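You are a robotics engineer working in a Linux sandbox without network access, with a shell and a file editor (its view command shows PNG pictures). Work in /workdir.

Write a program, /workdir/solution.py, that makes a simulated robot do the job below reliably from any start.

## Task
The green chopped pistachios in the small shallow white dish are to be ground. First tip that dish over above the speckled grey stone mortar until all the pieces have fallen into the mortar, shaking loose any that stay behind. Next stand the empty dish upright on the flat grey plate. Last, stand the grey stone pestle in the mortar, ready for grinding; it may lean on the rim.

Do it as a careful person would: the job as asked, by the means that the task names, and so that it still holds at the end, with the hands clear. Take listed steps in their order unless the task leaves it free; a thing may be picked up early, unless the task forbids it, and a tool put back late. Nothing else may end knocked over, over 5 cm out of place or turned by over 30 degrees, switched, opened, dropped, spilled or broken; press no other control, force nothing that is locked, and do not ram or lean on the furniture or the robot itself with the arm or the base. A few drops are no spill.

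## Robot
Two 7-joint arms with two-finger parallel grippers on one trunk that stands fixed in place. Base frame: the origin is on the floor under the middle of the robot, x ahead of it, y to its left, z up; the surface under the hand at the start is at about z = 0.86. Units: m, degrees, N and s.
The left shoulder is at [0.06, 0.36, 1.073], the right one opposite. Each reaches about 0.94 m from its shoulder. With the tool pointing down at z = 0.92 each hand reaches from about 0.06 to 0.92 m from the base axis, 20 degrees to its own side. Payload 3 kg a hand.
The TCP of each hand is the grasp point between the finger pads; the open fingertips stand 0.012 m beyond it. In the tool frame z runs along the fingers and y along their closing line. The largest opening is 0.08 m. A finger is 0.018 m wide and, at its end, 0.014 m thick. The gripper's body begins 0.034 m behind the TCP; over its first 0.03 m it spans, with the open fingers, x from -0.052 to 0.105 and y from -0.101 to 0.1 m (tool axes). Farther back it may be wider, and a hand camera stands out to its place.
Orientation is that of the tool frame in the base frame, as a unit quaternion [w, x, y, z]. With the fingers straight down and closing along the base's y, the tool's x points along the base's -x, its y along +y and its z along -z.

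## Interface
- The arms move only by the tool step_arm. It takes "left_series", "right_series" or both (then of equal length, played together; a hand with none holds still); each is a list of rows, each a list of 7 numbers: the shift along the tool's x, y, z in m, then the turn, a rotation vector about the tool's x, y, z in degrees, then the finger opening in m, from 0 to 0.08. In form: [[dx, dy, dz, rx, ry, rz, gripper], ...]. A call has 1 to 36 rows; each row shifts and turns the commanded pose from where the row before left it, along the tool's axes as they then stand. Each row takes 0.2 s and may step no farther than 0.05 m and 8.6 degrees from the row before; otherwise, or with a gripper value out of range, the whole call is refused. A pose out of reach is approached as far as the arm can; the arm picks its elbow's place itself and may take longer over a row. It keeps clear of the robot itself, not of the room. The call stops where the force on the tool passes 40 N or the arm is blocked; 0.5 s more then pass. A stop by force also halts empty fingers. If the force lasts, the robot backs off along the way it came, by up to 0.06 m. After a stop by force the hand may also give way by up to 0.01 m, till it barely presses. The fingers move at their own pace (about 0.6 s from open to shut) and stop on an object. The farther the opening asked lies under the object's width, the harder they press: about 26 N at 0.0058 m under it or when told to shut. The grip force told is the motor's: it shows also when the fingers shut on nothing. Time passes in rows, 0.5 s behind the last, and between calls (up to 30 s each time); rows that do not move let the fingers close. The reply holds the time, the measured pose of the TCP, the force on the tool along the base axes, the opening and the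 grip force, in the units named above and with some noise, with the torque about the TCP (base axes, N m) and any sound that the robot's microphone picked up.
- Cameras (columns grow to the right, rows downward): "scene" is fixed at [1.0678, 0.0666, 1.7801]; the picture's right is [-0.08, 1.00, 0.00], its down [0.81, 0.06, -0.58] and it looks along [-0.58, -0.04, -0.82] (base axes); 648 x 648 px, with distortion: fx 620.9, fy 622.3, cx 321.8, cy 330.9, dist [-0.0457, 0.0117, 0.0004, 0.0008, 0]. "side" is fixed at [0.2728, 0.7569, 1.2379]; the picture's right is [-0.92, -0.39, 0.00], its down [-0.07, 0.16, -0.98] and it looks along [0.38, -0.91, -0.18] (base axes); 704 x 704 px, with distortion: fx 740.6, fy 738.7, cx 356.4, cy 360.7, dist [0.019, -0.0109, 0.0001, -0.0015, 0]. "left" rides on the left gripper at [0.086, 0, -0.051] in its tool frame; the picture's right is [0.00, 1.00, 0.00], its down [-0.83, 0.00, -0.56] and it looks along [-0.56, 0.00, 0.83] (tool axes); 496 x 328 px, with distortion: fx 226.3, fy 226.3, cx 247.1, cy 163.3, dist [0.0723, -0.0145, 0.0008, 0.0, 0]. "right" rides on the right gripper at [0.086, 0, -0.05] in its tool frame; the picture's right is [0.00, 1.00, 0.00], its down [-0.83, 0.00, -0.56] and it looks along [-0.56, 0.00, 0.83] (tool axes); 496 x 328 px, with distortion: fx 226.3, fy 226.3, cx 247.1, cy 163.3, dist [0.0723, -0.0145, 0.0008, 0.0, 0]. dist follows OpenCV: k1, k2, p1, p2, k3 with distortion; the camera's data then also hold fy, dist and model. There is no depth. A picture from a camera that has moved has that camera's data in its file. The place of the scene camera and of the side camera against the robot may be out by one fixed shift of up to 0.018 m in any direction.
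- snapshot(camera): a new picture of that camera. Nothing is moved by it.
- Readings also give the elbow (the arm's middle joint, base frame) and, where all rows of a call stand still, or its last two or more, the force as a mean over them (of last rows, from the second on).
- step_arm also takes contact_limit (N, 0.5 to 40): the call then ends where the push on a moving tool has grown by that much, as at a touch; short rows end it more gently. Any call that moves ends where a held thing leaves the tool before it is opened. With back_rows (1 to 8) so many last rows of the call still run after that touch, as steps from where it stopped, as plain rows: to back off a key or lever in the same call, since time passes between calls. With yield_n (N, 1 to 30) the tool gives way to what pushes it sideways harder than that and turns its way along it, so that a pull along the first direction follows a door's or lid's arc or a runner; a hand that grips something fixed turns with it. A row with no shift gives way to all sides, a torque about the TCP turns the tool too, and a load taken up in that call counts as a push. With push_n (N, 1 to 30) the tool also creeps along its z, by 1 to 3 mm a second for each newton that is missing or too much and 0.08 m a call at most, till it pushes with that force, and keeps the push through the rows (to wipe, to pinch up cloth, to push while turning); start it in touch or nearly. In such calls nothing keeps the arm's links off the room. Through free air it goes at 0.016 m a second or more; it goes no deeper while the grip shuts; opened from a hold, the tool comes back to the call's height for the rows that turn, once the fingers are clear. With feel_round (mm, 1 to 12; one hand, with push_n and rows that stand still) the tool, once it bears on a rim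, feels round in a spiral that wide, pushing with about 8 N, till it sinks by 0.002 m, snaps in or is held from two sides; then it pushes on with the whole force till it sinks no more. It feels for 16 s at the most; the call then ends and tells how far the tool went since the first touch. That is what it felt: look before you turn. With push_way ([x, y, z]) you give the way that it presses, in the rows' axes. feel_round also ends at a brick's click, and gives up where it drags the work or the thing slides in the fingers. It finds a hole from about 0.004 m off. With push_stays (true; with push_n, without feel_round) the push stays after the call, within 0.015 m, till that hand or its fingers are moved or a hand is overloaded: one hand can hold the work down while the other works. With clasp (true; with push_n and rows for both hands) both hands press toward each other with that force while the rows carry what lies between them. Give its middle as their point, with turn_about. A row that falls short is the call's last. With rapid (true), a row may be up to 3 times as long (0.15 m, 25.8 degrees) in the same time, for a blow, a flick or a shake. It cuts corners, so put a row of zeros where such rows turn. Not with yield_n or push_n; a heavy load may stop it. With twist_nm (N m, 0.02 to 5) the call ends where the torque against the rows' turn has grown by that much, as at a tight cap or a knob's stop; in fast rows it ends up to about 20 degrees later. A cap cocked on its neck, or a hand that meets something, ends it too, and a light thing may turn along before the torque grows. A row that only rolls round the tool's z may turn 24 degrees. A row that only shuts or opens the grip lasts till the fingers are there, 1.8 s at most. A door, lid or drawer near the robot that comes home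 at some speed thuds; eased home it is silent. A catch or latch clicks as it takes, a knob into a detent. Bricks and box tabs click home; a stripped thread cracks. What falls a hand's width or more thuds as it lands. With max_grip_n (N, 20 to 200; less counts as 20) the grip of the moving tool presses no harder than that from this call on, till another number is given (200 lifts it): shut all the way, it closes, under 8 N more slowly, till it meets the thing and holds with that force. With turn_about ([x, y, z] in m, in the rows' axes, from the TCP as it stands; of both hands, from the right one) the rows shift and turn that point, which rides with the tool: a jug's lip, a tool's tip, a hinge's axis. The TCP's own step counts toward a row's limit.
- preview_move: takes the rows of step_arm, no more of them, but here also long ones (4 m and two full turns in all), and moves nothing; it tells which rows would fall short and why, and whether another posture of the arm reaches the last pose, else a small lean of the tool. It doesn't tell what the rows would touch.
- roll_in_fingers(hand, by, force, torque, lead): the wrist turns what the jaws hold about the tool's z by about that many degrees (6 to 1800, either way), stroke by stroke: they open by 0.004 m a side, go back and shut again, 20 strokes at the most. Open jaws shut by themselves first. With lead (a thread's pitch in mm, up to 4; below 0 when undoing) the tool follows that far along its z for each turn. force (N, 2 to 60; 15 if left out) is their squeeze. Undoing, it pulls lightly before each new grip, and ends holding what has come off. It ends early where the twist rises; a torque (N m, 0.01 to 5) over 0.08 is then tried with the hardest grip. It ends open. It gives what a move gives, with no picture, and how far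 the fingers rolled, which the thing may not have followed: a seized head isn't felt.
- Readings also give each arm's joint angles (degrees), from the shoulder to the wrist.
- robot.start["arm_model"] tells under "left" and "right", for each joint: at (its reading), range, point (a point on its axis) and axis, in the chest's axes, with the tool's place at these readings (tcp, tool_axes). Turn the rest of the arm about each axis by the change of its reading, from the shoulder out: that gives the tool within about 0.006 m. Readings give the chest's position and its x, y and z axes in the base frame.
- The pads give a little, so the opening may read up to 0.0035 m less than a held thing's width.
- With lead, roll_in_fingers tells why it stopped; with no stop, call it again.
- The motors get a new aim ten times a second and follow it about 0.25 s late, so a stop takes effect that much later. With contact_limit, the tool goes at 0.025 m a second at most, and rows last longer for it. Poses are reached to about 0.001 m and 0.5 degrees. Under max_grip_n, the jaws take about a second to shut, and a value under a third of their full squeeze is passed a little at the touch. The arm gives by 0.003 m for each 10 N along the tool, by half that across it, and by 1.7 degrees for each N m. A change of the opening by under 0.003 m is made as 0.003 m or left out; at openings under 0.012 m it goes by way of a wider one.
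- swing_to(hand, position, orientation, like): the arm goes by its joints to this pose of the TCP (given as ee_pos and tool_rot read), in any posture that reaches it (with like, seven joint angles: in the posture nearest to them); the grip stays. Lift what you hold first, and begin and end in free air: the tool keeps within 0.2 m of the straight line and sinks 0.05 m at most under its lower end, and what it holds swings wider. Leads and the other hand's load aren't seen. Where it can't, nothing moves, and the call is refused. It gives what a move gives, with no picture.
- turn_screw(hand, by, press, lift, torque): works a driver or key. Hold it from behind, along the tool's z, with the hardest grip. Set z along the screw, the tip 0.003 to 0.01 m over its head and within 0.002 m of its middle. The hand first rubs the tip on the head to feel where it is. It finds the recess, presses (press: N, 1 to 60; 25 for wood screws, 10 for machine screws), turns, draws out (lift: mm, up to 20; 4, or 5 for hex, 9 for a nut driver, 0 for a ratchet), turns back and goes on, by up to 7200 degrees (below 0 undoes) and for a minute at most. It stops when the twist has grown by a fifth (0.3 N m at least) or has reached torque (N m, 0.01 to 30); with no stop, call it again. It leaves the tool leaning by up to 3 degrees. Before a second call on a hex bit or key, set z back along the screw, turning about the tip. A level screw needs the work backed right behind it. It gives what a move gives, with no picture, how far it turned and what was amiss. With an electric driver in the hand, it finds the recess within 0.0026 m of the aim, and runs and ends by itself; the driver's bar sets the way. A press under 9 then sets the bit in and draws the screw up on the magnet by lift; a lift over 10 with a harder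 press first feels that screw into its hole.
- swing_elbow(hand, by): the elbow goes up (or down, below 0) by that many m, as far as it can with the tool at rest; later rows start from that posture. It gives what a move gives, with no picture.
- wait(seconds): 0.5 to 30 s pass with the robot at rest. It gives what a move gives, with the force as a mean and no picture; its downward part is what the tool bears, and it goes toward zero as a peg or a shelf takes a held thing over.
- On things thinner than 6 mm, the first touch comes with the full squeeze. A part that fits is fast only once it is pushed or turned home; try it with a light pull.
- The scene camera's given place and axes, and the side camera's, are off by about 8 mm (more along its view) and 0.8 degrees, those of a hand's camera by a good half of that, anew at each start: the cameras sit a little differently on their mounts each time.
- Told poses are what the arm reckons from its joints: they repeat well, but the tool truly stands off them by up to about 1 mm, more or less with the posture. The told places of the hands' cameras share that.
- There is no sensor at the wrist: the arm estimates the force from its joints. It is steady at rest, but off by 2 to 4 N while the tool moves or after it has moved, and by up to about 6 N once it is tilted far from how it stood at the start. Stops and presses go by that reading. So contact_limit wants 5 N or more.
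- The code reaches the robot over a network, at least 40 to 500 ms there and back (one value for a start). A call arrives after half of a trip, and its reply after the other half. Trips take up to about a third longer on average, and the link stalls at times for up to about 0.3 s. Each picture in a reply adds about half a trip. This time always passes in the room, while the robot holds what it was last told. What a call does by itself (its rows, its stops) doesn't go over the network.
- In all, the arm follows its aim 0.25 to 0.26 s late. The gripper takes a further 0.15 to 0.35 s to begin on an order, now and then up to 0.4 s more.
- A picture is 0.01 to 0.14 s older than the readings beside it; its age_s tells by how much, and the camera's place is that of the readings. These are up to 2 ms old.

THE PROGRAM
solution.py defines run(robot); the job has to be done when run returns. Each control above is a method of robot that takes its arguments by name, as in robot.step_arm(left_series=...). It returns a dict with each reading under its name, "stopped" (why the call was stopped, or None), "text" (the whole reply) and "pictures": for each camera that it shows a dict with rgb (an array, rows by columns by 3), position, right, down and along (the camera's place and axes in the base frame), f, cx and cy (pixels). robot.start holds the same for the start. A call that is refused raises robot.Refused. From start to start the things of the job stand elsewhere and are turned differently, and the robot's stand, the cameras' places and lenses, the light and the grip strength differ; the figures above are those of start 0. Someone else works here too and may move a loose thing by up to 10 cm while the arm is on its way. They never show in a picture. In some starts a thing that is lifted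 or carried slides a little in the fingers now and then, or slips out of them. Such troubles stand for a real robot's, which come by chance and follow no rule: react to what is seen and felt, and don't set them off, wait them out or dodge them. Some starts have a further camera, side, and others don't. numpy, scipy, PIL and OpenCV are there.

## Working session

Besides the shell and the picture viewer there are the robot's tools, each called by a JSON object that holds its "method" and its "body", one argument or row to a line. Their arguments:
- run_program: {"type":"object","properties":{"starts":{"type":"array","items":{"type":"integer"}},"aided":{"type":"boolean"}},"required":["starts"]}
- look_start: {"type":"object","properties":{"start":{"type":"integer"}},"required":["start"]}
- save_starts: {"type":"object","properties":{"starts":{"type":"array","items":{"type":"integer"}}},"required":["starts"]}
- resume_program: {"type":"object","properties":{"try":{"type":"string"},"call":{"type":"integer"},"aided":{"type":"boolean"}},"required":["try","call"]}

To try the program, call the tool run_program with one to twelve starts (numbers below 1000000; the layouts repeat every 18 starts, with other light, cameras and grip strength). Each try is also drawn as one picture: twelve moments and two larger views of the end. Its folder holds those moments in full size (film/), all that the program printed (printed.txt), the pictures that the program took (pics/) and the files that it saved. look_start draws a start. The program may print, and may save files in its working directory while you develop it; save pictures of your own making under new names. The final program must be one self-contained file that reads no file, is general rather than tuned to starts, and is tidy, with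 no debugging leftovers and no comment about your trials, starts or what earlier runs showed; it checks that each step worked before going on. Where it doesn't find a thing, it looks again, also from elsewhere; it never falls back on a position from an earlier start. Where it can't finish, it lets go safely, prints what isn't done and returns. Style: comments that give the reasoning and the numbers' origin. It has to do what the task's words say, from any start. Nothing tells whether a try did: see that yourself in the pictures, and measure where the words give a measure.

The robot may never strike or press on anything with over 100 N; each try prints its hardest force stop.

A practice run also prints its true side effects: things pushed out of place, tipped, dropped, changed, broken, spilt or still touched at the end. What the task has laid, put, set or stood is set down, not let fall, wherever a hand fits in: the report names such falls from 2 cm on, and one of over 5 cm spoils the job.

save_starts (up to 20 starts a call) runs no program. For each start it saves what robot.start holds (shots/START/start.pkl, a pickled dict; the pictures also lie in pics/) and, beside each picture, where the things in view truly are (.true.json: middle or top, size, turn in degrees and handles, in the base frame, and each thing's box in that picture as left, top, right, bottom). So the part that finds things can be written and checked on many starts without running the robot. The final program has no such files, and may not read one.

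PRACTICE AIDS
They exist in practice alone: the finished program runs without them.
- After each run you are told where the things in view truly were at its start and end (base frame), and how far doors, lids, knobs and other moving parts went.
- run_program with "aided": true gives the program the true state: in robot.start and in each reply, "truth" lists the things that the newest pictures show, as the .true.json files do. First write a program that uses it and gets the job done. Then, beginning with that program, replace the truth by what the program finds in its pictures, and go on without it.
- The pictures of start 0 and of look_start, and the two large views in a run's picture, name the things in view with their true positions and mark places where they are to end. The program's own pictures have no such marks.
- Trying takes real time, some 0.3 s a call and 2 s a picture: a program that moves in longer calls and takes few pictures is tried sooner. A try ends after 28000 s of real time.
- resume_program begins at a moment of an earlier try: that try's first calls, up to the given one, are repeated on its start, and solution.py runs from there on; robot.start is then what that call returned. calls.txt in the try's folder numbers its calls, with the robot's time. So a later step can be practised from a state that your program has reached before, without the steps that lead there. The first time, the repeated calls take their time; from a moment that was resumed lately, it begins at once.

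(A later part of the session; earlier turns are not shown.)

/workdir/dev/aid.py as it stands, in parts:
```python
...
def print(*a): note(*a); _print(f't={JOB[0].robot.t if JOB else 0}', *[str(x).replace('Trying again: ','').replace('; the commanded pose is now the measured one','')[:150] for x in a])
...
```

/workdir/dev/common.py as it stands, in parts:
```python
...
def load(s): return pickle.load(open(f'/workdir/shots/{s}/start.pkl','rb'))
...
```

```bash
cd /workdir && sed -n 1,300p src/e_job.py
```

```text
# ---------------------------------------------------------------- the table, and getting about over it

CELL = 0.005
CELLS = on_table(places(CELL)).reshape(*[len(np.arange(low, high, CELL)) for low, high in AREA], 3)
LOW_CLUTTER, TALL_CLUTTER = 0.05, 0.125         # heights taken for small things, and for those over 0.14 m wide
PASSAGE = TABLE + 0.13                          # what travels stays above this: over the mortar and tall clutter


def disc(radius):
    return cv2.getStructuringElement(cv2.MORPH_ELLIPSE, (2 * round(radius / CELL) + 1,) * 2)


def distances(mask):
    """For each cell, how far off the nearest marked one is."""
    return ndimage.distance_transform_edt(~mask) * CELL if mask.any() else np.ones(mask.shape)


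def cell_values(grid, points):
    return ndimage.map_coordinates(grid, np.moveaxis(points[..., :2] - CELLS[0, 0, :2], -1, 0) / CELL, order=1, mode='nearest')


def middle(name, place):
    return place[:3, 3] + place[:3, 0] * (PESTLE_MIDDLE if name == 'pestle' else 0)


def blocked(tools, target, centres, radii):
    """For cameras on tools at these poses: the share of a target's surroundings that is out of view or behind balls."""
    eyes = carried(tools, CAMERA[None])
    rays = target + heading(np.arange(0.0, 360, 45)) * 0.07 + UP * 0.04 - eyes
    sight = tools[:, None, :3, :3] @ turn(Y, -28) @ UP
    offsets = centres.reshape(-1, 3) - eyes[:, :, None]
    along = (dot(offsets, rays[:, :, None]) / dot(rays, rays)[:, :, None]).clip(0, 1)
    behind = norm(offsets - along * rays[:, :, None], axis=-1).reshape(len(tools), -1, len(centres), len(radii)) < radii
    astray = (angle_between(rays, sight) > 24) | (norm(rays, axis=-1) > 0.58)
    return (behind.any(-1) | astray[..., None]).mean((1, 2))


class Workplace:
    """What is known of the things and the arms, how it is kept up to date, and how the arms get about."""

    def __init__(self, robot):
        self.robot = robot
        self.arms = [Arm(robot, 'left'), Arm(robot, 'right')]
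        self.at = {}                            # pose of each thing, as last seen standing
        self.doubted = set()                    # things that have to be looked for before the next step
        self.holder = self.hold = None          # the arm that holds a thing, and its Hold
        self.as_taken = self.in_hand = None     # that thing's pose in the tool frame, at first and now
        self.poured = self.pestle_put_in = False
        self.low_clutter = self.tall_clutter = self.inland = np.ones(CELLS.shape[:2])

    @property
    def held(self):
        return self.hold.name if self.hold else None

    def slipped(self):
        return self.hold is not None and self.holder.width < self.hold.widths[0] / 2

    def other(self, arm):
        return self.arms[arm is self.arms[0]]

    def offset(self, name, other):
        """Level distance between two things."""
        return apart(self.at[name][:3, 3], self.at[other][:3, 3]) if name in self.at and other in self.at else np.inf

    def view(self, arm, picture=None):
        """A hand camera's picture, with the robot's own parts left out."""
        picture = picture or self.robot.snapshot(camera=arm.side)['pictures'][arm.side]
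        view = View(picture, arm.pose[:3, :3] @ arm.camera_shift)
        view.hide_balls(*self.other(arm).body())
        view.hide_balls(*[part[:FINGERS] for part in arm.body()])
        return view

    def views(self):
        return [self.view(arm) for arm in self.arms]

    def survey(self):
        """Set the hand cameras right, find the four things and map the rest of the table."""
        views = []
        for arm in self.arms:
            picture = self.robot.start['pictures'].get(arm.side) or self.robot.snapshot(camera=arm.side)['pictures'][arm.side]
            arm.camera_shift = camera_shift(View(picture), arm.pose, arm.width)
            views.append(self.view(arm, picture))
        unseen = [name for name in RESTING if not self.sight(name, views)]
        self.map_table(views + [view for name in unseen for view in self.locate(name)])

    def find(self, name, view, near):
        """The best fit of a thing in a view, and its score, which is 1 or more for a sure one."""
        # Stone would be taken for stone, and the dish may stand on the plate.
        others = {'pestle': {'mortar'}, 'plate': {'dish'}}.get(name, set()) & self.at.keys() - {self.held}
        bodies = [hull(other, self.at[other]) for other in others]
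        if self.held:
            bodies.append(hull(self.held, self.holder.pose @ self.in_hand))
        if name == 'pestle' and self.pestle_put_in:
            standing = find_standing_pestle(view.without(bodies, 0.25), self.at['mortar'])
            if standing[1] >= 1:
                return standing
        view = view.without(bodies, 0.85 if near is None else 0.55)
        if name == 'dish':
            on_plate = 'plate' in self.at and near is not None and apart(near, self.at['plate'][:3, 3]) < PLATE_R
            return find_dish(view, near, not self.poured, PLATE_FLOOR * on_plate)
        return {'mortar': find_mortar, 'plate': find_plate, 'pestle': find_lying_pestle}[name](view, near)

    def sight(self, name, views, near=None):
        """Search these views for a thing, and note its place if it shows."""
        place, score = max((self.find(name, view, near) for view in views), key=lambda fit: fit[1])
        if score >= 1:
            self.at[name] = place
            self.doubted.discard(name)
        return score >= 1

    def locate(self, name):
        """Look for a thing from here, from several sides of its last place, and all over the table; gives the views."""
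        last = [middle(name, self.at[name])] if name in self.at else []
        if last and self.sight(name, views := self.views(), last[0]):
            return views
        tried = [arm.aim[:3, 3] for arm in self.arms]
        for number, spot in enumerate(last * 3 + list(on_table(lattice((0.6, 0.8), (0.2, 0.0, -0.25))))):
            paths = shift(spot * [1, 1, 0] + UP * TABLE) @ lookouts([0.33, 0.40], [10, 25, 40])
            options = []
            for arm in self.arms:
                if arm is not self.holder:
                    centres, radii = self.other(arm).body()
                    costs = self.rate(arm, paths, OPEN) + 5 * blocked(paths[:, 0], spot, centres[None], radii)
                    costs += 4 * np.exp(-cdist(paths[:, 0, :3, 3], tried) / 0.08).sum(1)
                    options += zip(costs, itertools.repeat(arm), paths)
            with contextlib.suppress(OutOfReach):
                arm = self.set_out(options)[1]
                tried.append(arm.aim[:3, 3])
                if self.sight(name, views := [self.view(arm)], spot if number < 3 * len(last) else None):
                    return views
        raise Failure(f'the {name} cannot be found')

    def check(self, name, *views):
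        """Look whether a thing is still in its place, right before a move that depends on that."""
        before = self.at[name]
        if not self.sight(name, views, middle(name, before)):
            self.doubted.add(name)
            raise Trouble(f'the {name} does not show where it was')
        if apart(*[carried(place, COLUMNS[name][:, :3]) for place in (before, self.at[name])]).max() > 0.02:
            raise Trouble(f'the {name} is no longer where it was')

    def check_grip(self):
        """Feel that the thing is still held, and see how it now sits in the fingers; gives the view."""
        arm = self.holder
        if self.slipped():
            raise Trouble(f'the {self.held} has slipped out')
        view = self.view(arm)
        in_hand, score = fit_held(self.held, view, arm.pose, self.as_taken)
        if score >= 1:
            self.in_hand = in_hand
        return view

    def map_table(self, views):
        """Mark as clutter what no view shows as bare table, and measure the bare room round the mortar."""
        bare = np.zeros(CELLS.shape[:2], bool)
        busy = bare.copy()
        for view in views:
            seen, plain = view.sample(CELLS, view.plain)
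            # Specks and veins go first; closing then fills the outlines of white bowls.
            rough = cv2.morphologyEx((seen & (plain < 0.5)).astype(np.uint8), cv2.MORPH_OPEN, np.ones((2, 2)))
            rough = cv2.morphologyEx(rough, cv2.MORPH_CLOSE, disc(0.015)) > 0
            bare |= seen & ~rough
            for name, place in self.at.items():
                view.hide(hull(name, place))
            busy |= rough & view.sample(CELLS)[0]
        clutter = cv2.morphologyEx((busy & ~bare).astype(np.uint8), cv2.MORPH_OPEN, disc(0.01))      # drops the table's edges
        self.low_clutter = distances(clutter > 0)
        self.tall_clutter = distances(cv2.morphologyEx(cv2.morphologyEx(clutter, cv2.MORPH_CLOSE, disc(0.04)), cv2.MORPH_OPEN, disc(0.07)) > 0)
        # The table top is taken to be the hull of the bare patch that the mortar stands in.
        patches = ndimage.label(distances(~bare) > 0.012)[0]
        counts = np.bincount(patches[apart(CELLS, self.at['mortar'][:3, 3]) < 0.15], minlength=2)
        top = np.zeros(bare.shape, np.uint8)
        if patches.any():
            cv2.fillConvexPoly(top, cv2.convexHull(cv2.findNonZero((patches == counts[1:].argmax() + 1).astype(np.uint8))), 1)
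        self.inland = distances(top == 0)

    def obstacles(self, gone=None):
        """(name, top, radius) of the columns of the things that stand on the table."""
        for name in sorted((self.at.keys() & COLUMNS.keys()) - {gone, self.held}):
            for top, radius in zip(carried(self.at[name], COLUMNS[name][:, :3]), COLUMNS[name][:, 3]):
                yield name, top, radius

    def room(self, points, gone=None):
        """How much bare table there is round these points."""
        return np.min([cell_values(np.minimum(self.low_clutter, self.inland), points)]
                      + [apart(points, top) - radius for _, top, radius in self.obstacles(gone)], 0)

    def rate(self, arm, paths, opening, target=None, gone=None, joints=None, avoid=None):
        """A cost for each tool path, infinite if it is out of reach or hits something.

        The fingers may come near the target, and the thing that is gone (or held) is not in the way.
        """
        postures, costs = arm.postures(paths, joints)
        centres, radii = arm.balls(postures, opening)
        height = centres[..., 2]
        gaps = height - TABLE - radii
        gaps[..., :FINGERS] = np.inf
        for name, top, radius in self.obstacles(gone):
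            gap = np.hypot((apart(centres, top) - radius).clip(0), (height - top[2]).clip(0)) - radii
            first = FINGERS if name == target else 0
            gaps[..., first:] = np.minimum(gaps, gap)[..., first:]
        gaps = gaps.min(1)
        costs += np.where(gaps.min(1) < 0.002, np.inf, np.exp(-gaps.clip(0) / 0.012).sum(1))
        # The clutter's heights are only assumed, so it makes a path dear but not impossible.
        for grid, top, weight in ((self.low_clutter, LOW_CLUTTER, 1.0), (self.tall_clutter, TALL_CLUTTER, 0.2)):
            gaps = np.hypot(cell_values(grid, centres), (height - TABLE - top).clip(0)) - radii
            costs += weight * np.exp(-gaps.min(1).clip(-0.015) / 0.012).sum(1)
        if avoid is not None:
            gaps = np.array([(cdist(path.reshape(-1, 3), avoid[0]) - avoid[1] - np.tile(radii, len(path))[:, None]).min() for path in centres])
            costs += np.where(gaps < 0.025, np.inf, 2 * np.exp(-gaps.clip(0) / 0.04))
        return costs

    def travel_height(self, arm):
        """How high the TCP has to be for whatever hangs from the hand to pass over everything."""
        below = arm.aim[2, 3] - hull(self.held, arm.aim @ self.in_hand)[:, 2].min() if arm is self.holder else 0.03
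        return max([PASSAGE] + [top[2] + 0.04 for _, top, _ in self.obstacles()]) + below

    def way_to(self, arm, path, avoid=None):
        """The better way to a path's first pose; None if there is none."""
        ways = arm.ways_to(path[0], self.travel_height(arm))
        _, costs = arm.postures(np.concatenate([ways[:, 1:], [path] * 2], 1), arm.joints)
        if avoid is not None:
            costs += self.rate(arm, ways[:, 1:], arm.opening, joints=arm.joints, avoid=avoid)
        return ways[costs.argmin()] if np.isfinite(costs.min()) else None

    def stand_by(self, arm, busy, path, watched):
        """Bring the idle arm out of the busy one's path, and to where it has the watched thing in view."""
        centres, radii = busy.balls(busy.postures(path[None], busy.joints)[0][0], busy.opening)
        if arm is self.holder:
            # It must not tilt what it holds.
            spots = [arm.aim, *[pose(arm.aim[:3, :3], spot[:3, 3]) for spot in (arm.rest, arm.aside)]]
        else:
            spots = [arm.aim, arm.rest, arm.aside]
            if watched:
                spots += list((shift(self.at[watched][:3, 3]) @ lookouts([0.38, 0.48], [30, 45]))[:, 0])
        spots = np.array(spots)
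        costs = self.rate(arm, spots[:, None], arm.opening, avoid=(centres.reshape(-1, 3), np.tile(radii, len(centres))))
        costs += 2 * norm((spots - arm.aim)[:, :3, 3], axis=1) + 0.5 * (np.arange(len(spots)) > 0)
        if watched:
            costs += 5 * blocked(spots, self.at[watched][:3, 3], centres[-3:], radii)
        for index in np.argsort(costs)[:8]:
            if not np.isfinite(costs[index]):
                break
            if index == 0:
                return True
            way = self.way_to(arm, spots[index:index + 1], busy.body())
            if way is not None and arm.reaches(way):
                arm.go([*way, spots[index]], STEADY if arm is self.holder else BRISK)
                return True
        return False

    def set_out(self, options, watched=None):
        """Go to the start of the cheapest (cost, arm, tool path, ...) that the robot can follow, and give that option."""
        for option in sorted((option for option in options if np.isfinite(option[0])), key=lambda option: option[0])[:10]:
            arm, path = option[1:3]
            way = self.way_to(arm, path)
            if way is None:
                continue
            whole = np.concatenate([way, path])
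            if self.stand_by(self.other(arm), arm, whole, watched) and arm.reaches(whole):
                arm.go([*way, path[0]], STEADY if arm is self.holder else BRISK)
                return option
        raise OutOfReach('there is no way for the hand to its next place')


# ---------------------------------------------------------------- the job

ROUNDS = 25                                     # steps in all, repeated ones included
POURS = 3                                       # what sticks through so many is left in the dish
SHAKES = (0.02, 0.035, 0.045)                   # ever longer strokes


class Job(Workplace):

    def __init__(self, robot):
        super().__init__(robot)
        self.pours = self.regrips = 0
        self.empty = False
        self.way_up = None                      # the tool path by which the held thing was taken

    def tools(self, goal, paths, in_hand=None):
        """The tool poses that take the held thing along paths to a goal."""
        return self.at[goal] @ paths @ inv(self.in_hand if in_hand is None else in_hand)

    def outlook(self, arm, name, grip, goal, paths):
        """Cost of the best path on to a goal, if the thing is taken with this grip."""
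        return self.rate(arm, self.tools(goal, paths, inv(grip)), 0.01, goal, gone=name).min()

    def take(self, hold, outlook, watched=None):
        """Pick a thing up with the arm and grip that suit both its place and the outlook on what comes next."""
        name, ideal = hold.name, hold.grips[0]
        paths = np.array([hold.paths(grip) for grip in hold.grips])
        options = []
        for arm in self.arms:
            rated = self.rate(arm, self.at[name] @ np.concatenate(paths), hold.opening, name).reshape(paths.shape[:2])
            for grip, choices, costs in zip(hold.grips, paths, rated):
                if np.isfinite(costs.min()):
                    askew = angle_between(grip[:3, 2], ideal[:3, 2]) + np.degrees(np.arccos(min(abs(grip[:3, 1] @ ideal[:3, 1]), 1)))
```

```bash
cd /workdir && sed -n 301,570p src/e_job.py
```

```text
                    # The camera sees most of a pestle from its thin end.
                    costs = costs + outlook(arm, grip) + 0.03 * askew + 0.5 * (name == 'pestle' and grip[0, 0] < 0)
                    options += [(cost, arm, self.at[name] @ path, grip, path) for cost, path in zip(costs, choices)]
        _, arm, _, grip, path = self.set_out(options, watched)
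        arm.grip(hold.opening)
        for pace in (STEADY, GENTLE):
            self.check(name, self.view(arm))
            arm.go(self.at[name] @ path[1], pace)
        self.doubted.add(name)
        path = self.at[name] @ path
        arm.go(path[2], GENTLE, contact_limit=TOUCH + 2)
        arm.grip(0.0)
        if hold is BY_RIM:
            path = self.better_pinch(arm, path)
        if not hold.widths[0] < arm.width < hold.widths[1]:
            raise Trouble(f'the grip on the {name} reads {arm.width:.4f} m')
        self.doubted.discard(name)
        self.holder, self.hold, self.way_up = arm, hold, path
        self.as_taken = self.in_hand = inv(swung(grip) if hold is BY_THIN_END else grip)
        arm.go(path[3:], GENTLE)

    def better_pinch(self, arm, path):
        """Pinch again higher if a fingertip is wedged in the bend, or half a flat on; gives the path so changed."""
        dish = self.at['dish']
        for low, high, choices in ((BY_RIM.widths[1], 0.012, lambda: [path @ back(0.002)]),
                                   (BY_RIM.widths[0], ASTRIDE, lambda: (dish @ spin(UP, [FLAT / 2, -FLAT / 2]) @ inv(dish))[:, None] @ path)):
            if low < arm.width < high:
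                paths = np.array(choices())
                costs = self.rate(arm, paths[:, 2:], BY_RIM.opening, 'dish', joints=arm.joints)
                if np.isfinite(costs.min()):
                    path = paths[costs.argmin()]
                    arm.grip(BY_RIM.opening)
                    arm.go(path[2], GENTLE)
                    arm.grip(0.0)
        return path

    def check_pinch(self):
        """The pads overlap the wall by 0.012 m.  A dish that has slid by a third of that is not safe to pour from."""
        slide = (carried(self.in_hand, -DISH_R * X[None]) - carried(self.as_taken, -DISH_R * X[None]))[0, 2]
        if self.regrips < 4 and (slide > 0.004 or self.holder.width < 0.0023):
            self.regrips += 1
            raise BadGrip(f'the dish has slid in the fingers by {slide:.3f} m')

    def carry(self, goal, paths):
        """Bring the held thing to the start of the best of these paths, and give that path."""
        tools = self.tools(goal, paths)
        costs = self.rate(self.holder, tools, self.holder.width, goal) + 25 * norm(paths[:, -1, :2, 3], axis=1)
        costs += 0.002 * norm(rotation_vector(tools[:, 0] @ inv(self.holder.aim)), axis=1)
        return self.set_out(zip(costs, itertools.repeat(self.holder), tools, paths), goal if goal in COLUMNS else None)[3]

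    def check_both(self, goal):
        """Look at the held thing and at its goal, which the idle hand's camera watches too."""
        own = self.check_grip()
        if goal in COLUMNS:
            self.check(goal, own, self.view(self.other(self.holder)))

    def lower(self, goal, place, leeway):
        """Down till the held thing is felt to stand, or is lower by the leeway than where it should; gives how high it is."""
        target = self.tools(goal, place)
        self.holder.move(shift(UP * -leeway) @ target, GENTLE, contact_limit=TOUCH)
        if self.slipped():
            raise Trouble(f'the {self.held} has slipped out')
        above = (self.holder.pose - target)[2, 3]
        if above > leeway + 0.008:
            self.doubted |= {goal} & COLUMNS.keys()
            raise Trouble(f'the {self.held} touched something {above:.3f} m too high')
        return above

    def release(self):
        arm, hold = self.holder, self.hold
        self.at[hold.name] = arm.pose @ self.in_hand
        self.doubted.add(hold.name)
        self.holder = self.hold = None
        arm.grip(hold.opening)
        arm.go(arm.aim @ back(0.05), (0.01, 3))
        arm.go(arm.raised(arm.aim, max(self.travel_height(arm), arm.aim[2, 3] + 0.03)), STEADY)
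        return arm

    def set_down(self, goal, paths):
        path = self.carry(goal, paths)
        for pace in (STEADY, GENTLE):
            self.check_both(goal)
            self.holder.go(self.tools(goal, path[1]), pace)
        self.lower(goal, path[2], 0.003)
        return self.release()

    def let_go(self):
        """Lay the pestle back as it was taken; stand the dish on a bare spot nearby that both arms reach well."""
        arm = self.holder
        if self.held == 'dish':
            reach = np.max([apart(CELLS, arm.shoulder) for arm in self.arms], 0)
            worth = 5 * self.room(CELLS).clip(max=0.10) - reach.clip(0.72) - 0.2 * apart(CELLS, arm.aim[:3, 3])
            self.at['spot'] = shift(CELLS.reshape(-1, 3)[worth.argmax()])
            self.set_down('spot', settings())
        elif self.held:
            way_down = self.way_up[:1:-1]
            self.set_out([(0, arm, way_down)])
            arm.move(way_down, GENTLE, contact_limit=2 * TOUCH)
            self.in_hand = inv(arm.pose) @ self.at['pestle']
            self.release()

    def slide_pestle(self):
        """Draw the pestle over bare table to where its thin end can be taken."""
        slides = spin(Y, -PESTLE_SLOPE) @ SLIDES
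        ends = self.at['pestle'] @ slides @ spin(Y, PESTLE_SLOPE)
        raised = np.concatenate([raisings(grip) for grip in BY_THIN_END.grips])
        costs = np.min([self.rate(arm, np.concatenate(ends[:, None, None] @ raised), BY_THIN_END.opening, gone='pestle')
                        .reshape(len(ends), -1).min(1) for arm in self.arms], 0).clip(max=20)
        swept = carried(np.array([between(self.at['pestle'], end, [0.25, 0.5, 0.75, 1]) for end in ends]), np.outer(PESTLE_BALLS[:, 0], X))
        room = self.room(swept, 'pestle') - PESTLE_BALLS[:, 1]
        room_now = self.room(carried(self.at['pestle'], np.outer(PESTLE_BALLS[:, 0], X)), 'pestle') - PESTLE_BALLS[:, 1]
        costs += np.where(room.min((1, 2)) < min(room_now.min(), 0.015), np.inf, 2 * np.exp(-room[:, -1].min(1) / 0.03))
        # Held by the bulb, the pestle trails its thin end on the table, so it can only be pulled.
        sideways = np.where(angle_between(SLIDES[:, :3, 3], -X) > 35, np.inf, 1.0)
        self.take(BY_ANY_PART, lambda arm, grip: costs + (sideways if grip[0, 3] < PESTLE_BALANCE / 2 else 0))
        self.release()

    def pour(self):
        if not self.held:
            self.take(BY_RIM, lambda arm, grip: self.outlook(arm, 'dish', grip, 'mortar', pourings())
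                      + min(self.outlook(arm, 'dish', grip, 'plate', platings()), 5), 'mortar')
        arm = self.holder
        self.check_grip()
        self.check_pinch()
        path = self.carry('mortar', pourings())
        for part, pace in ((path[:LAST_LOOK + 1], (0.012, 5)), (path[LAST_LOOK:], (0.005, 2))):
            self.check_both('mortar')
            self.check_pinch()
            arm.go(self.tools('mortar', part), pace)
        self.pours += 1
        self.poured = True
        for stroke in (*SHAKES, None):
            self.empty = not pieces_in(self.check_grip(), arm.pose @ self.in_hand)
            if self.empty or not stroke:
                break
            # Straight up and down, so that what comes loose falls into the mortar.
            arm.play(shift(np.outer([stroke, 0] * 4, UP)) @ self.tools('mortar', path[-1]))
        arm.go(self.tools('mortar', path[::-1]), STEADY)
        self.check_both('mortar')

    def stand_dish(self):
        if not self.held:
            self.take(BY_RIM, lambda arm, grip: min(self.outlook(arm, 'dish', grip, 'plate', platings()), 50), 'plate')
        view = self.view(self.set_down('plate', platings()))
        self.doubted.add('plate')
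        # From above, the whole inside shows.
        self.check('dish', view)
        self.empty = not pieces_in(view, self.at['dish'])

    def stand_pestle(self):
        if not self.held:
            try:
                self.take(BY_THIN_END, lambda arm, grip: self.outlook(arm, 'pestle', swung(grip), 'mortar', standings(20)), 'mortar')
            except OutOfReach:
                return self.slide_pestle()
        arm = self.holder
        start = self.carry('mortar', standings(20))[0]
        self.check_both('mortar')
        hang = np.degrees(np.arcsin((arm.pose @ self.in_hand)[2, 2]))
        if hang > 40:
            raise Trouble(f'the pestle hangs {hang:.0f} degrees off plumb')
        paths = standings(hang)
        path = paths[(paths[:, 0, :3, 1] @ start[:3, 1]).argmax()]
        arm.go(self.tools('mortar', path[0]), (0.01, 6))
        arm.go(self.tools('mortar', path[1]), GENTLE, contact_limit=TOUCH)
        self.check_both('mortar')
        # Pieces under the bulb, and how far the pestle has slid in the fingers, are hard to see: so much leeway.
        above = self.lower('mortar', path[2], 0.010)
        arm.move(shift(UP * above) @ self.tools('mortar', path[3]), GENTLE, contact_limit=TOUCH)
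        self.pestle_put_in = True
        self.release()
        self.locate('pestle')
        self.retire()
        self.doubted |= {'dish', 'plate'}

    def dish_on_plate(self):
        """The plate's flat floor is 0.055 m in radius."""
        return self.held != 'dish' and self.offset('dish', 'plate') < 0.045

    def pestle_stands(self):
        return self.held != 'pestle' and self.offset('pestle', 'mortar') < MORTAR_BORE and self.at['pestle'][2, 0] > 0.5

    def next_step(self):
        if not self.empty and self.pours < POURS:
            return self.pour
        if not self.dish_on_plate():
            return self.stand_dish
        return None if self.pestle_stands() else self.stand_pestle

    def recover(self, trouble):
        """Back out of a step that went wrong."""
        if self.slipped():
            self.at[self.held] = self.holder.pose @ self.in_hand
            self.doubted.add(self.held)
            self.holder = self.hold = None
        if self.hold is BY_ANY_PART:
            self.release()
        for arm in self.arms:
            if arm is self.holder:
                if self.held == 'dish':
                    dish = arm.aim @ self.in_hand
                    arm.move(pose(turn(UP, twist(dish)), dish[:3, 3] + UP * 0.01) @ inv(self.in_hand), STEADY)
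                arm.move(shift(UP * max(self.travel_height(arm) - arm.aim[2, 3], 0)) @ arm.aim, STEADY)
            elif arm.aim[2, 3] < PASSAGE:
                arm.grip(min(max(arm.opening, arm.width + 0.015), OPEN))
                arm.move(arm.aim @ back(PASSAGE + 0.03 - arm.aim[2, 3]), STEADY)
        if isinstance(trouble, BadGrip):
            self.let_go()
        if isinstance(trouble, OutOfReach):
            self.retire()

    def retire(self):
        """Empty hands go back to where they began; one may have to wait for the other."""
        for arm in self.arms * 2:
            if arm is not self.holder:
                arm.swing_home()

    def work(self):
        self.survey()
        last = None
        for _ in range(ROUNDS):
            try:
                if last:
                    self.recover(last)
                last = None
                for name in sorted(self.doubted):
                    self.locate(name)
                if self.held != 'dish' and self.offset('dish', 'mortar') < MORTAR_R:
                    raise Failure('the dish lies in the mortar, where the fingers cannot get at it')
                step = self.next_step()
                if step is None:
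                    return
                step()
            except Trouble as trouble:
                print(f'Trying again: {trouble}.')
                last = trouble
        raise Failure('too many steps went wrong')

    def abandon(self):
        """Put down what is held: in a good place if that can be done, else on whatever is under it."""
        try:
            self.recover(BadGrip())
        except Trouble:
            if self.holder:
                self.holder.move(shift(UP * (TABLE + 0.02 - self.holder.aim[2, 3])) @ self.holder.aim, GENTLE, contact_limit=TOUCH)
                with contextlib.suppress(Trouble):
                    self.release()


def run(robot):
    job = Job(robot)
    try:
        job.work()
    except (Failure, Trouble) as failure:
        print(f'Giving up: {failure}.')
        job.abandon()
    job.retire()
    undone = [words for done, words in ((job.empty, 'the pistachios are not all in the mortar'),
                                        (job.dish_on_plate() and 'dish' not in job.doubted, 'the dish is not on the plate'),
                                        (job.pestle_stands() and 'pestle' not in job.doubted, 'the pestle does not stand in the mortar'))
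              if not done]
    print(f'Not done: {"; ".join(undone)}.' if undone else 'The job is done.')
```

```bash
cd /workdir && cat dev/aid.py dev/tv.py dev/lm.py dev/common.py dev/tr.sh dev/fake.py; cat /tmp/src_old/b_vision.py | sed -n '/^def find_mortar/,$p'
```

```text
# ======== development wrapper: truth in place of sight, with a log
import pickle, time, sys
TRUTH = {}; LOG = []; JOB = []; CALLS = []
USE_TRUTH = USE_TRUTH_FLAG
def _take(rep):
    for t in rep.get('truth', []) or []:
        if 'centre' in t:
            n = 'dish' if t['name'].startswith('dish') else t['name'].split()[-1]
            if n in RESTING: TRUTH[n] = t
    return rep
def true_pose(name, T=None):
    t = (T or TRUTH)[name]; c = np.array(t['centre'])
    if name == 'dish': return shift(c + UP * 0.0145)
    if name == 'pestle':
        a = unit(np.array(t['handles'][0]) - c); az = bearing(a)
        R = turn(UP, az) @ turn(Y, PESTLE_SLOPE - t['tilt'] if a[2] > .2 else PESTLE_SLOPE)
        if a[2] > .2: R = turn(UP, az) @ turn(Y, -np.degrees(np.arcsin(a[2])) - 2)
        return pose(R, c - R[:, 0] * PESTLE_MIDDLE)
    return shift(on_table(c))
CENTRE = {'dish': UP * -0.0145, 'pestle': X * PESTLE_MIDDLE, 'mortar': UP * 0.045, 'plate': UP * 0.01}
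def _err(name, p): return np.round(1000 * (carried(p, CENTRE[name][None])[0] - TRUTH[name]['centre']), 1) if name in TRUTH else ''
def _tag():
    f = sys._getframe(2); tag = []
    while f.f_code.co_name not in ('run', 'work') and f.f_back:
        if f.f_code.co_name not in ('play', 'move', 'go', '<listcomp>', '<genexpr>', 'views'): tag.append(f.f_code.co_name)
        f = f.f_back
    return '<'.join(tag)
def note(*a): CALLS.append(' '.join(map(str, a)))
class Proxy:
    def __init__(s, r): s.r = r; s.start = _take(r.start); s.Refused = r.Refused; s.t = 0
    def step_arm(s, **k):
        rep = _take(s.r.step_arm(**k)); h = 'left' if 'left_series' in k else 'right'; s.t = rep['t']; extra = ''
        if JOB and JOB[0].held in TRUTH and JOB[0].holder.side == h:
            j = JOB[0]; P = pose(Rotation.from_quat(np.roll(rep[h + '_tool_rot'], -1)).as_matrix(), rep[h + '_ee_pos'])
            extra = f'held err={_err(j.held, P @ j.in_hand)} tilt={TRUTH[j.held]["tilt"]}'
        note(f"t={rep['t']} {h[0]} {_tag()} n={len(k[h+'_series'])} p={rep[h+'_ee_pos']} w={rep[h+'_width']} G={rep[h+'_grip_force']} F={rep[h+'_force']} q={np.round(rep[h+'_joint angles']).astype(int)} {extra} {rep['stopped'] and rep['stopped'][:90] or ''}", [l for l in rep['text'].split('\n') if 'sound' in l or 'heard' in l] or '')
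        return rep
    def swing_to(s, **k):
        try: rep = _take(s.r.swing_to(**k))
        except s.Refused as e: note('swing refused', e); print('swing refused', e); raise
        s.t = rep['t']; note(f"t={rep['t']} swing {k['hand']} {rep['stopped']}"); return rep
    def preview_move(s, **k):
        rep = s.r.preview_move(**k)
        if 'short' in rep['text']: note('  preview', rep['text'][:200])
        return rep
    def snapshot(s, **k): return _take(s.r.snapshot(**k))
    def __getattr__(s, n): return getattr(s.r, n)
_view = Workplace.view
def view(self, arm, picture=None):
    picture = picture or self.robot.snapshot(camera=arm.side)['pictures'][arm.side]
    v = _view(self, arm, picture); JOB[:] = [self]
    v.number = len(LOG)
    LOG.append(dict(tag=_tag(), side=arm.side, picture=picture, clear=v.clear.copy(), shift=arm.camera_shift, tool=arm.pose, width=arm.width, truth=dict(TRUTH), t=self.robot.t, calls=[]))
    return v
Workplace.view = view
def _state(j): return dict(at=dict(j.at), held=j.held, holder_pose=j.holder and j.holder.pose, in_hand=j.in_hand, as_taken=j.as_taken, poured=j.poured, pestle_put_in=j.pestle_put_in)
_find = Workplace.find
def find(self, name, view, near):
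    t0 = time.process_time()
    out = ((true_pose(name), 1.0) if name in TRUTH else (np.eye(4), 0.)) if USE_TRUTH else _find(self, name, view, near)
    note(f'    find {name} #{view.number} {LOG[view.number]["side"]} q={out[1]:.2f} err={_err(name, out[0])} p={np.round(out[0][:3,3],3)} cpu={time.process_time()-t0:.1f}')
    LOG[view.number]['calls'].append(('find', name, near, _state(self), out))
    return out
Workplace.find = find
_fit_held = fit_held
def fit_held(name, view, tool, as_taken):
    t0 = time.process_time()
    if not USE_TRUTH: out = _fit_held(name, view, tool, as_taken)
    elif name == 'dish': out = (shift((inv(tool) @ shift(TRUTH[name]['centre']))[:3, 3] - carried(as_taken, CENTRE[name][None])[0]) @ as_taken, 1.0)
    else:
        t = TRUTH[name]; c = (inv(tool) @ shift(t['centre']))[:3, 3]; x = unit((carried(as_taken, X[None] * PESTLE_KNOB)[0] - c) * [1, 0, 1]); y = as_taken[:3, 1]
        out = (pose(np.c_[x, y, np.cross(x, y)], c * [1, 0, 1] - x * PESTLE_MIDDLE), 1.0)
    note(f'    held {name} #{view.number} q={out[1]:.2f} err={_err(name, tool @ out[0])} moved={np.round(1000 * (out[0] - as_taken)[:3, 3], 1)} cpu={time.process_time()-t0:.1f}')
    LOG[view.number]['calls'].append(('held', name, None, _state(JOB[0]), out))
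    return out
_pieces_in = pieces_in
def pieces_in(view, dish):
    out = _pieces_in(view, dish); note(f'    pieces #{view.number} {out}')
    LOG[view.number]['calls'].append(('pieces', 'dish', dish, _state(JOB[0]), out))
    return out
_print = print
def print(*a): note(*a); _print(f't={JOB[0].robot.t if JOB else 0}', *[str(x).replace('Trying again: ','').replace('; the commanded pose is now the measured one','')[:150] for x in a])
_run = run
def run(robot):
    TRUTH.clear(); LOG.clear(); CALLS.clear(); JOB.clear()
    try: _run(Proxy(robot))
    finally:
        pickle.dump(LOG, open('log.pkl', 'wb')); open('trace.txt', 'w').write('\n'.join(CALLS) + '\n')
        if JOB: pickle.dump((JOB[0].low_clutter, JOB[0].tall_clutter, JOB[0].inland), open('maps.pkl', 'wb'))
        if 'pestle' in TRUTH: _print('pestle lean', round(np.degrees(np.arccos(min((TRUTH['pestle']['centre'][2] - .9035) / .0565, 1)))), 'radial', round(1000 * apart(TRUTH['pestle']['centre'], TRUTH['mortar']['centre'])))
import sys,os,time; sys.path.insert(0,'dev')
from common import load,truth
exec(open('src/a_head.py').read()); exec(open('src/b_vision.py').read())
def quat2R(q): return Rotation.from_quat(q[1:]+q[:1]).as_matrix()
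S=sorted(map(int,os.listdir('shots')))
import pickle
def crop(v,pts,S=380,mark=True,pad=.65):
    uv=v.project(pts); m=(uv.min(0)+uv.max(0))/2; h=(uv.max(0)-uv.min(0)).max()*pad
    k=S/(2*h); M=np.array([[k,0,S/2-k*m[0]],[0,k,S/2-k*m[1]]])
    im=cv2.warpAffine(v.rgb.astype(np.uint8),M,(S,S),flags=cv2.INTER_CUBIC)
    for p in uv@M[:,:2].T+M[:,2]: cv2.circle(im,tuple(int(round(x)) for x in p),1,(255,0,0),-1)
    return im
def outline(f,*a):
    global stone_score
    keep=stone_score; got=[]
    stone_score=lambda v,p,n,c,w: got.append(p[0])
    f(*a); stone_score=keep; return got[0]
def sheet(ims,cols,out='pics/a.png'):
    while len(ims)%cols: ims.append(ims[0]*0)
    cv2.imwrite(out,np.vstack([np.hstack(ims[i:i+cols]) for i in range(0,len(ims),cols)])[:,:,::-1])
def label(im,t): cv2.putText(im,t,(3,14),0,.45,(255,255,0),1); return im
# lm.py run [indices] : montage of logged pictures
import sys,pickle,cv2,numpy as np
L=pickle.load(open(f'runs/{sys.argv[1]}/log.pkl','rb')); idx=list(map(int,sys.argv[2:])) or range(len(L)); ims=[]
for i in idx:
    e=L[i]; im=e['picture']['rgb'].copy(); cs,_=cv2.findContours(1-e['clear'],cv2.RETR_LIST,cv2.CHAIN_APPROX_NONE); cv2.drawContours(im,cs,-1,(255,0,255),1)
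    cv2.putText(im,f"{i} {e['side']} t{e['t']} {e['tag'][:40]}",(3,14),0,.45,(255,255,0),1); ims.append(im)
C=4 if len(ims)>9 else 3 if len(ims)>4 else 2
while len(ims)%C: ims.append(ims[0]*0)
cv2.imwrite('pics/a.png',np.vstack([np.hstack(ims[i:i+C]) for i in range(0,len(ims),C)])[:,:,::-1])
import numpy as np, cv2, json, pickle
def project(cam,P):
    P=np.asarray(P,float)-np.asarray(cam['position'])
    z=P@np.asarray(cam['along']); x=P@np.asarray(cam['right'])/z; y=P@np.asarray(cam['down'])/z
    k1,k2,p1,p2,k3=cam.get('dist',np.zeros(5)); r2=x*x+y*y; g=1+k1*r2+k2*r2*r2+k3*r2**3
    xd=x*g+2*p1*x*y+p2*(r2+2*x*x); yd=y*g+p1*(r2+2*y*y)+2*p2*x*y
    return np.stack([cam['f']*xd+cam['cx'],cam.get('fy',cam['f'])*yd+cam['cy']],-1)
def load(s): return pickle.load(open(f'/workdir/shots/{s}/start.pkl','rb'))
def truth(s):
    th={}
    for c in ['scene','left','right','side']:
        try: T=json.load(open(f'/workdir/shots/{s}/pics/000_{c}.true.json'))['things']
        except FileNotFoundError: continue
        for t in T:
            if 'centre' in t: th[t['name'].split()[-1] if 'dish' not in t['name'] else 'dish']=t
    return th
#!/bin/bash
# tr.sh RUN from to : trace between two times, shortened
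awk -v a=$2 -v b=$3 '/^t=/{t=substr($1,3)+0} t>=a&&t<=b' runs/$1/trace.txt | sed -E 's/ q=\[[^]]*\]//; s/ cpu=[0-9.]+//; s/ +/ /g; s/stand_pestle/sp/g; s/stand_dish/sd/g' | grep -v "${4:-XXXX}" | cut -c1-210
"""kinematic stand-in for the robot, to exercise the planner offline"""
import sys,os,time; sys.path.insert(0,'dev'); from common import load,truth
src=open('solution.py').read(); G={}; exec(compile(src,'solution.py','exec'),G); globals().update(G); os.makedirs('/tmp/fake',exist_ok=True)
class Fake:
    class Refused(Exception): pass
    def __init__(s,n,moves={}):
        s.start=load(n); s.T=truth(n)
        for k,d in moves.items():
            s.T[k]['centre']=list(np.add(s.T[k]['centre'],d))
            if k=='pestle': s.T[k]['handles']=[list(np.add(s.T[k]['handles'][0],d))]
        s.start['truth']=list(s.T.values()); s.arm={h:Arm(s,h) for h in('left','right')}; s.t=0; s.held=None
    def run(s,k,do):
        h='left' if 'left_series' in k else 'right'; a=s.arm[h]; p=a.pose; q=a.joints[None]; short=False
        for r in k[h+'_series']:
            if do: assert norm(r[:3])<.0501 and norm(r[3:6])<8.61,r
            p=p@pose(Rotation.from_rotvec(r[3:6],degrees=True).as_matrix(),r[:3]); q,m=a.solve(p[None],q,10); short|=m[0]>.002
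        if not do: return {'text':'fall short' if short else 'ok'}
        a.pose=p; a.joints=q[0]; s.t+=.5+.2*len(k[h+'_series']); w=r[6]
        if w==0 and not s.held:
            n=min(('dish','pestle'),key=lambda n:apart(s.T[n]['centre'],p[:3,3])); s.held=(h,n,inv(p)@true_pose(n,s.T))
        elif s.held and s.held[0]==h:
            j=G['JOB'][0]; n=s.held[1]
            if w>0: s.held=None
            else:
                P=p@j.in_hand
                if n=='dish': s.T[n]=dict(s.T[n],centre=list(P[:3,3]-P[:3,2]*.0145))
                else:
                    s.T[n]=dict(s.T[n],centre=list(P[:3,3]+P[:3,0]*PESTLE_MIDDLE),handles=[list(P[:3,3]+P[:3,0]*.09)])
        if w==0: w={'dish':.0045,'pestle':.027}[s.held[1]]
        return {'t':round(s.t,1),'text':'','stopped':None,h+'_ee_pos':np.round(p[:3,3],3).tolist(),h+'_tool_rot':np.roll(Rotation.from_matrix(p[:3,:3]).as_quat(),1),h+'_joint angles':q[0].round().tolist(),h+'_width':w,h+'_grip_force':0,h+'_force':0,'truth':list(s.T.values())}
    def step_arm(s,**k): return s.run(k,True)
    def swing_to(s,hand,position,orientation,like):
        a=s.arm[hand]; a.pose=a.rest; a.joints=np.array(like); s.t+=4; h=hand
        return {'t':round(s.t,1),'text':'','stopped':None,h+'_ee_pos':list(position),h+'_tool_rot':list(orientation),h+'_joint angles':like,h+'_width':.05,'truth':list(s.T.values())}
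    def preview_move(s,**k): return s.run(k,False)
    def snapshot(s,camera): return {'pictures':s.start['pictures']}
if __name__=='__main__':
    import io,contextlib
    for n in map(int,sys.argv[2:]):
        f=Fake(n); t=time.time(); b=io.StringIO(); cwd=os.getcwd(); os.chdir('/tmp/fake')
        try:
            with contextlib.redirect_stdout(b): run(f)
        finally:
            os.chdir(cwd); L=b.getvalue().split('\n')
            print('==',n,f'cpu {time.time()-t:.1f} sim {f.t:.0f} pics {len(G["LOG"])}'); print('\n'.join(l for l in L if l and (sys.argv[1]=='v' or l[0]!=' ' or 'preview' in l)))
def find_mortar(view, near=None):
    return search(lambda xy, coarse: mortar_score(view, xy, 0.008 * coarse), places(0.016, near, 0.128), (0.008, 0.008), 5)


def find_plate(view, near=None):
    return search(lambda xy, coarse: plate_score(view, xy, 0.009 * coarse), places(0.012, near, 0.132), (0.008, 0.008), 5)


def find_pestle(view, near=None):
    def score(pose, coarse):
        return pestle_score(view, *lying_pestle(pose), 0.005 * coarse)

    spots = places(0.008, near, 0.128)
    seen, stone = view.sample(on_table(spots, 0.017), view.stone)
    spots = spots[seen & (stone > 0.4)]
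    if not len(spots):
        return None, 0.0
    angles = np.arange(0.0, 180, 12)
    poses = np.column_stack([np.repeat(spots, len(angles), 0), np.tile(angles, len(spots))])
    pose, value = search(score, poses, (0.004, 0.004, 5), 4)
    return max((pose, value), climb(score, pose + [0, 0, 180], (0.004, 0.004, 5), 4), key=lambda fit: fit[1])


def find_pistachios(view, near=None):
    """Middle of a patch of pistachio colour as wide as the dish's floor, with nothing coloured round it."""
    def score(xy, _):
        seen, green = view.sample(on_table(xy, 0.011)[:, None] + heading(np.arange(0.0, 3300, 137.5))
                                  * np.linspace(0.004, 0.026, 24)[:, None], view.green)
        seen_round, grey = view.sample(on_table(xy, DISH_H)[:, None] + heading(np.arange(0.0, 360, 20)) * 0.046, view.grey)
        return share(green, seen) * share(grey, seen_round)

    return search(score, places(0.01, near, 0.13), (0.005, 0.005), 3)


def find_dish(view, near, within, base=0.0):
    """The upright dish by its rim; base is the height of what it stands on."""
    return search(lambda xy, coarse: rim_score(view, on_table(xy, base + DISH_H), UP, 0.002 * coarse),
                  places(0.002, near, within), (0.001, 0.001), 3, spacing=0.006)


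def camera_shift(view, tool, opening):
    """How far a hand's camera sits off its told place, in tool axes, from where it sees the dark finger pads.

    The pads are 0.1 m from the lens, so they show a shift well, and the camera's small turn hardly matters.
    """
    x, tip, back, thick = PAD
    edges = [((x, 0.003, tip), (x, thick - 0.001, tip), (1, 0, 1)), ((-x, 0.003, back), (-x, thick - 0.001, back), (-1, 0, -1)),
             ((x, thick, tip), (x, thick, back), (0, 1, 0)), ((x, thick, back), (-x, thick, back), (0, 1, 0))]
    points = np.concatenate([np.linspace(a, b, 9)[1:-1] for a, b, _ in edges]) + [0, opening / 2, 0]
    normals = np.repeat([unit(np.array(n, float)) for _, _, n in edges], 7, 0)
    points = carried(tool, np.concatenate([points, points * [1, -1, 1]]))
    normals = np.concatenate([normals, normals * [1, -1, 1]]) @ tool[:3, :3].T

    def score(shifts, coarse):
        seen, inner, outer = across(view, points - (shifts @ tool[:3, :3].T)[:, None], normals, 0.002 * coarse, view.light)
        return share(np.tanh((outer - inner) / 0.5), seen)

    return search(score, lattice(*[np.arange(-0.012, 0.0121, 0.002)] * 3), (0.001,) * 3, 4, spacing=0.004)[0]
```

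```bash
cd /workdir && ls runs | tail -30 | tr '\n' ' '; python3 dev/lm.py 024_start7; python3 - <<'E'
import pickle
L=pickle.load(open('runs/024_start7/log.pkl','rb'))
for i,e in enumerate(L): print(i,e['side'],e['t'],e['tag'],[(c[0],c[1]) for c in e['calls']])
E
```

```text
018_start39 019_start0 019_start1 019_start21 019_start3 020_start0 020_start1 020_start3 021_start0 021_start1 021_start21 021_start3 021_start7 022_start0 022_start1 022_start11 022_start21 022_start3 023_start0 023_start21 023_start3 023_start39 024_start1 024_start12 024_start13 024_start14 024_start15 024_start17 024_start7 024_start9 0 left 0 survey [('find', 'mortar'), ('find', 'plate'), ('find', 'dish'), ('find', 'pestle')]
1 right 0 survey [('find', 'mortar'), ('find', 'plate'), ('find', 'dish'), ('find', 'pestle')]
2 left 10.9 take<pour [('find', 'dish')]
3 left 12.6 take<pour [('find', 'dish')]
4 left 17.6 check_grip<pour [('held', 'dish')]
5 left 25.2 check_grip<check_both<pour [('held', 'dish'), ('find', 'mortar')]
6 right 25.2 check_both<pour [('find', 'mortar')]
7 left 28.9 check_grip<check_both<pour [('held', 'dish'), ('find', 'mortar')]
8 right 28.9 check_both<pour [('find', 'mortar')]
9 left 35.9 check_grip<pour [('held', 'dish'), ('pieces', 'dish')]
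10 left 41.9 check_grip<check_both<pour [('held', 'dish'), ('find', 'mortar')]
11 right 41.9 check_both<pour [('find', 'mortar')]
12 left 51.1 check_grip<check_both<set_down<stand_dish [('held', 'dish'), ('find', 'plate')]
13 right 51.1 check_both<set_down<stand_dish [('find', 'plate')]
14 left 52.9 check_grip<check_both<set_down<stand_dish [('held', 'dish'), ('find', 'plate')]
15 right 52.9 check_both<set_down<stand_dish [('find', 'plate')]
16 left 59.6 stand_dish [('find', 'dish'), ('pieces', 'dish')]
17 left 59.6 locate [('find', 'plate')]
18 right 59.6 locate [('find', 'plate')]
19 left 67.8 take<stand_pestle [('find', 'pestle')]
20 left 69.5 take<stand_pestle [('find', 'pestle')]
21 left 87.5 locate [('find', 'pestle')]
22 right 87.5 locate [('find', 'pestle')]
23 left 98.9 take<slide_pestle<stand_pestle [('find', 'pestle')]
24 left 100.6 take<slide_pestle<stand_pestle [('find', 'pestle')]
25 left 113.4 locate [('find', 'pestle')]
26 right 113.4 locate [('find', 'pestle')]
27 left 121.2 take<stand_pestle [('find', 'pestle')]
28 left 122.8 take<stand_pestle [('find', 'pestle')]
29 left 132.1 locate [('find', 'pestle')]
30 right 132.1 locate [('find', 'pestle')]
31 left 136.6 take<stand_pestle [('find', 'pestle')]
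32 left 138.3 take<stand_pestle [('find', 'pestle')]
33 left 154.6 check_grip<check_both<stand_pestle [('held', 'pestle'), ('find', 'mortar')]
34 right 154.6 check_both<stand_pestle [('find', 'mortar')]
35 left 158.7 check_grip<check_both<stand_pestle [('held', 'pestle'), ('find', 'mortar')]
36 right 158.7 check_both<stand_pestle [('find', 'mortar')]
37 left 165.7 locate<stand_pestle [('find', 'pestle')]
38 right 165.7 locate<stand_pestle [('find', 'pestle')]
39 left 172.3 locate [('find', 'dish')]
40 right 172.3 locate [('find', 'dish')]
41 left 172.3 locate [('find', 'plate')]
42 right 172.3 locate [('find', 'plate')]
```

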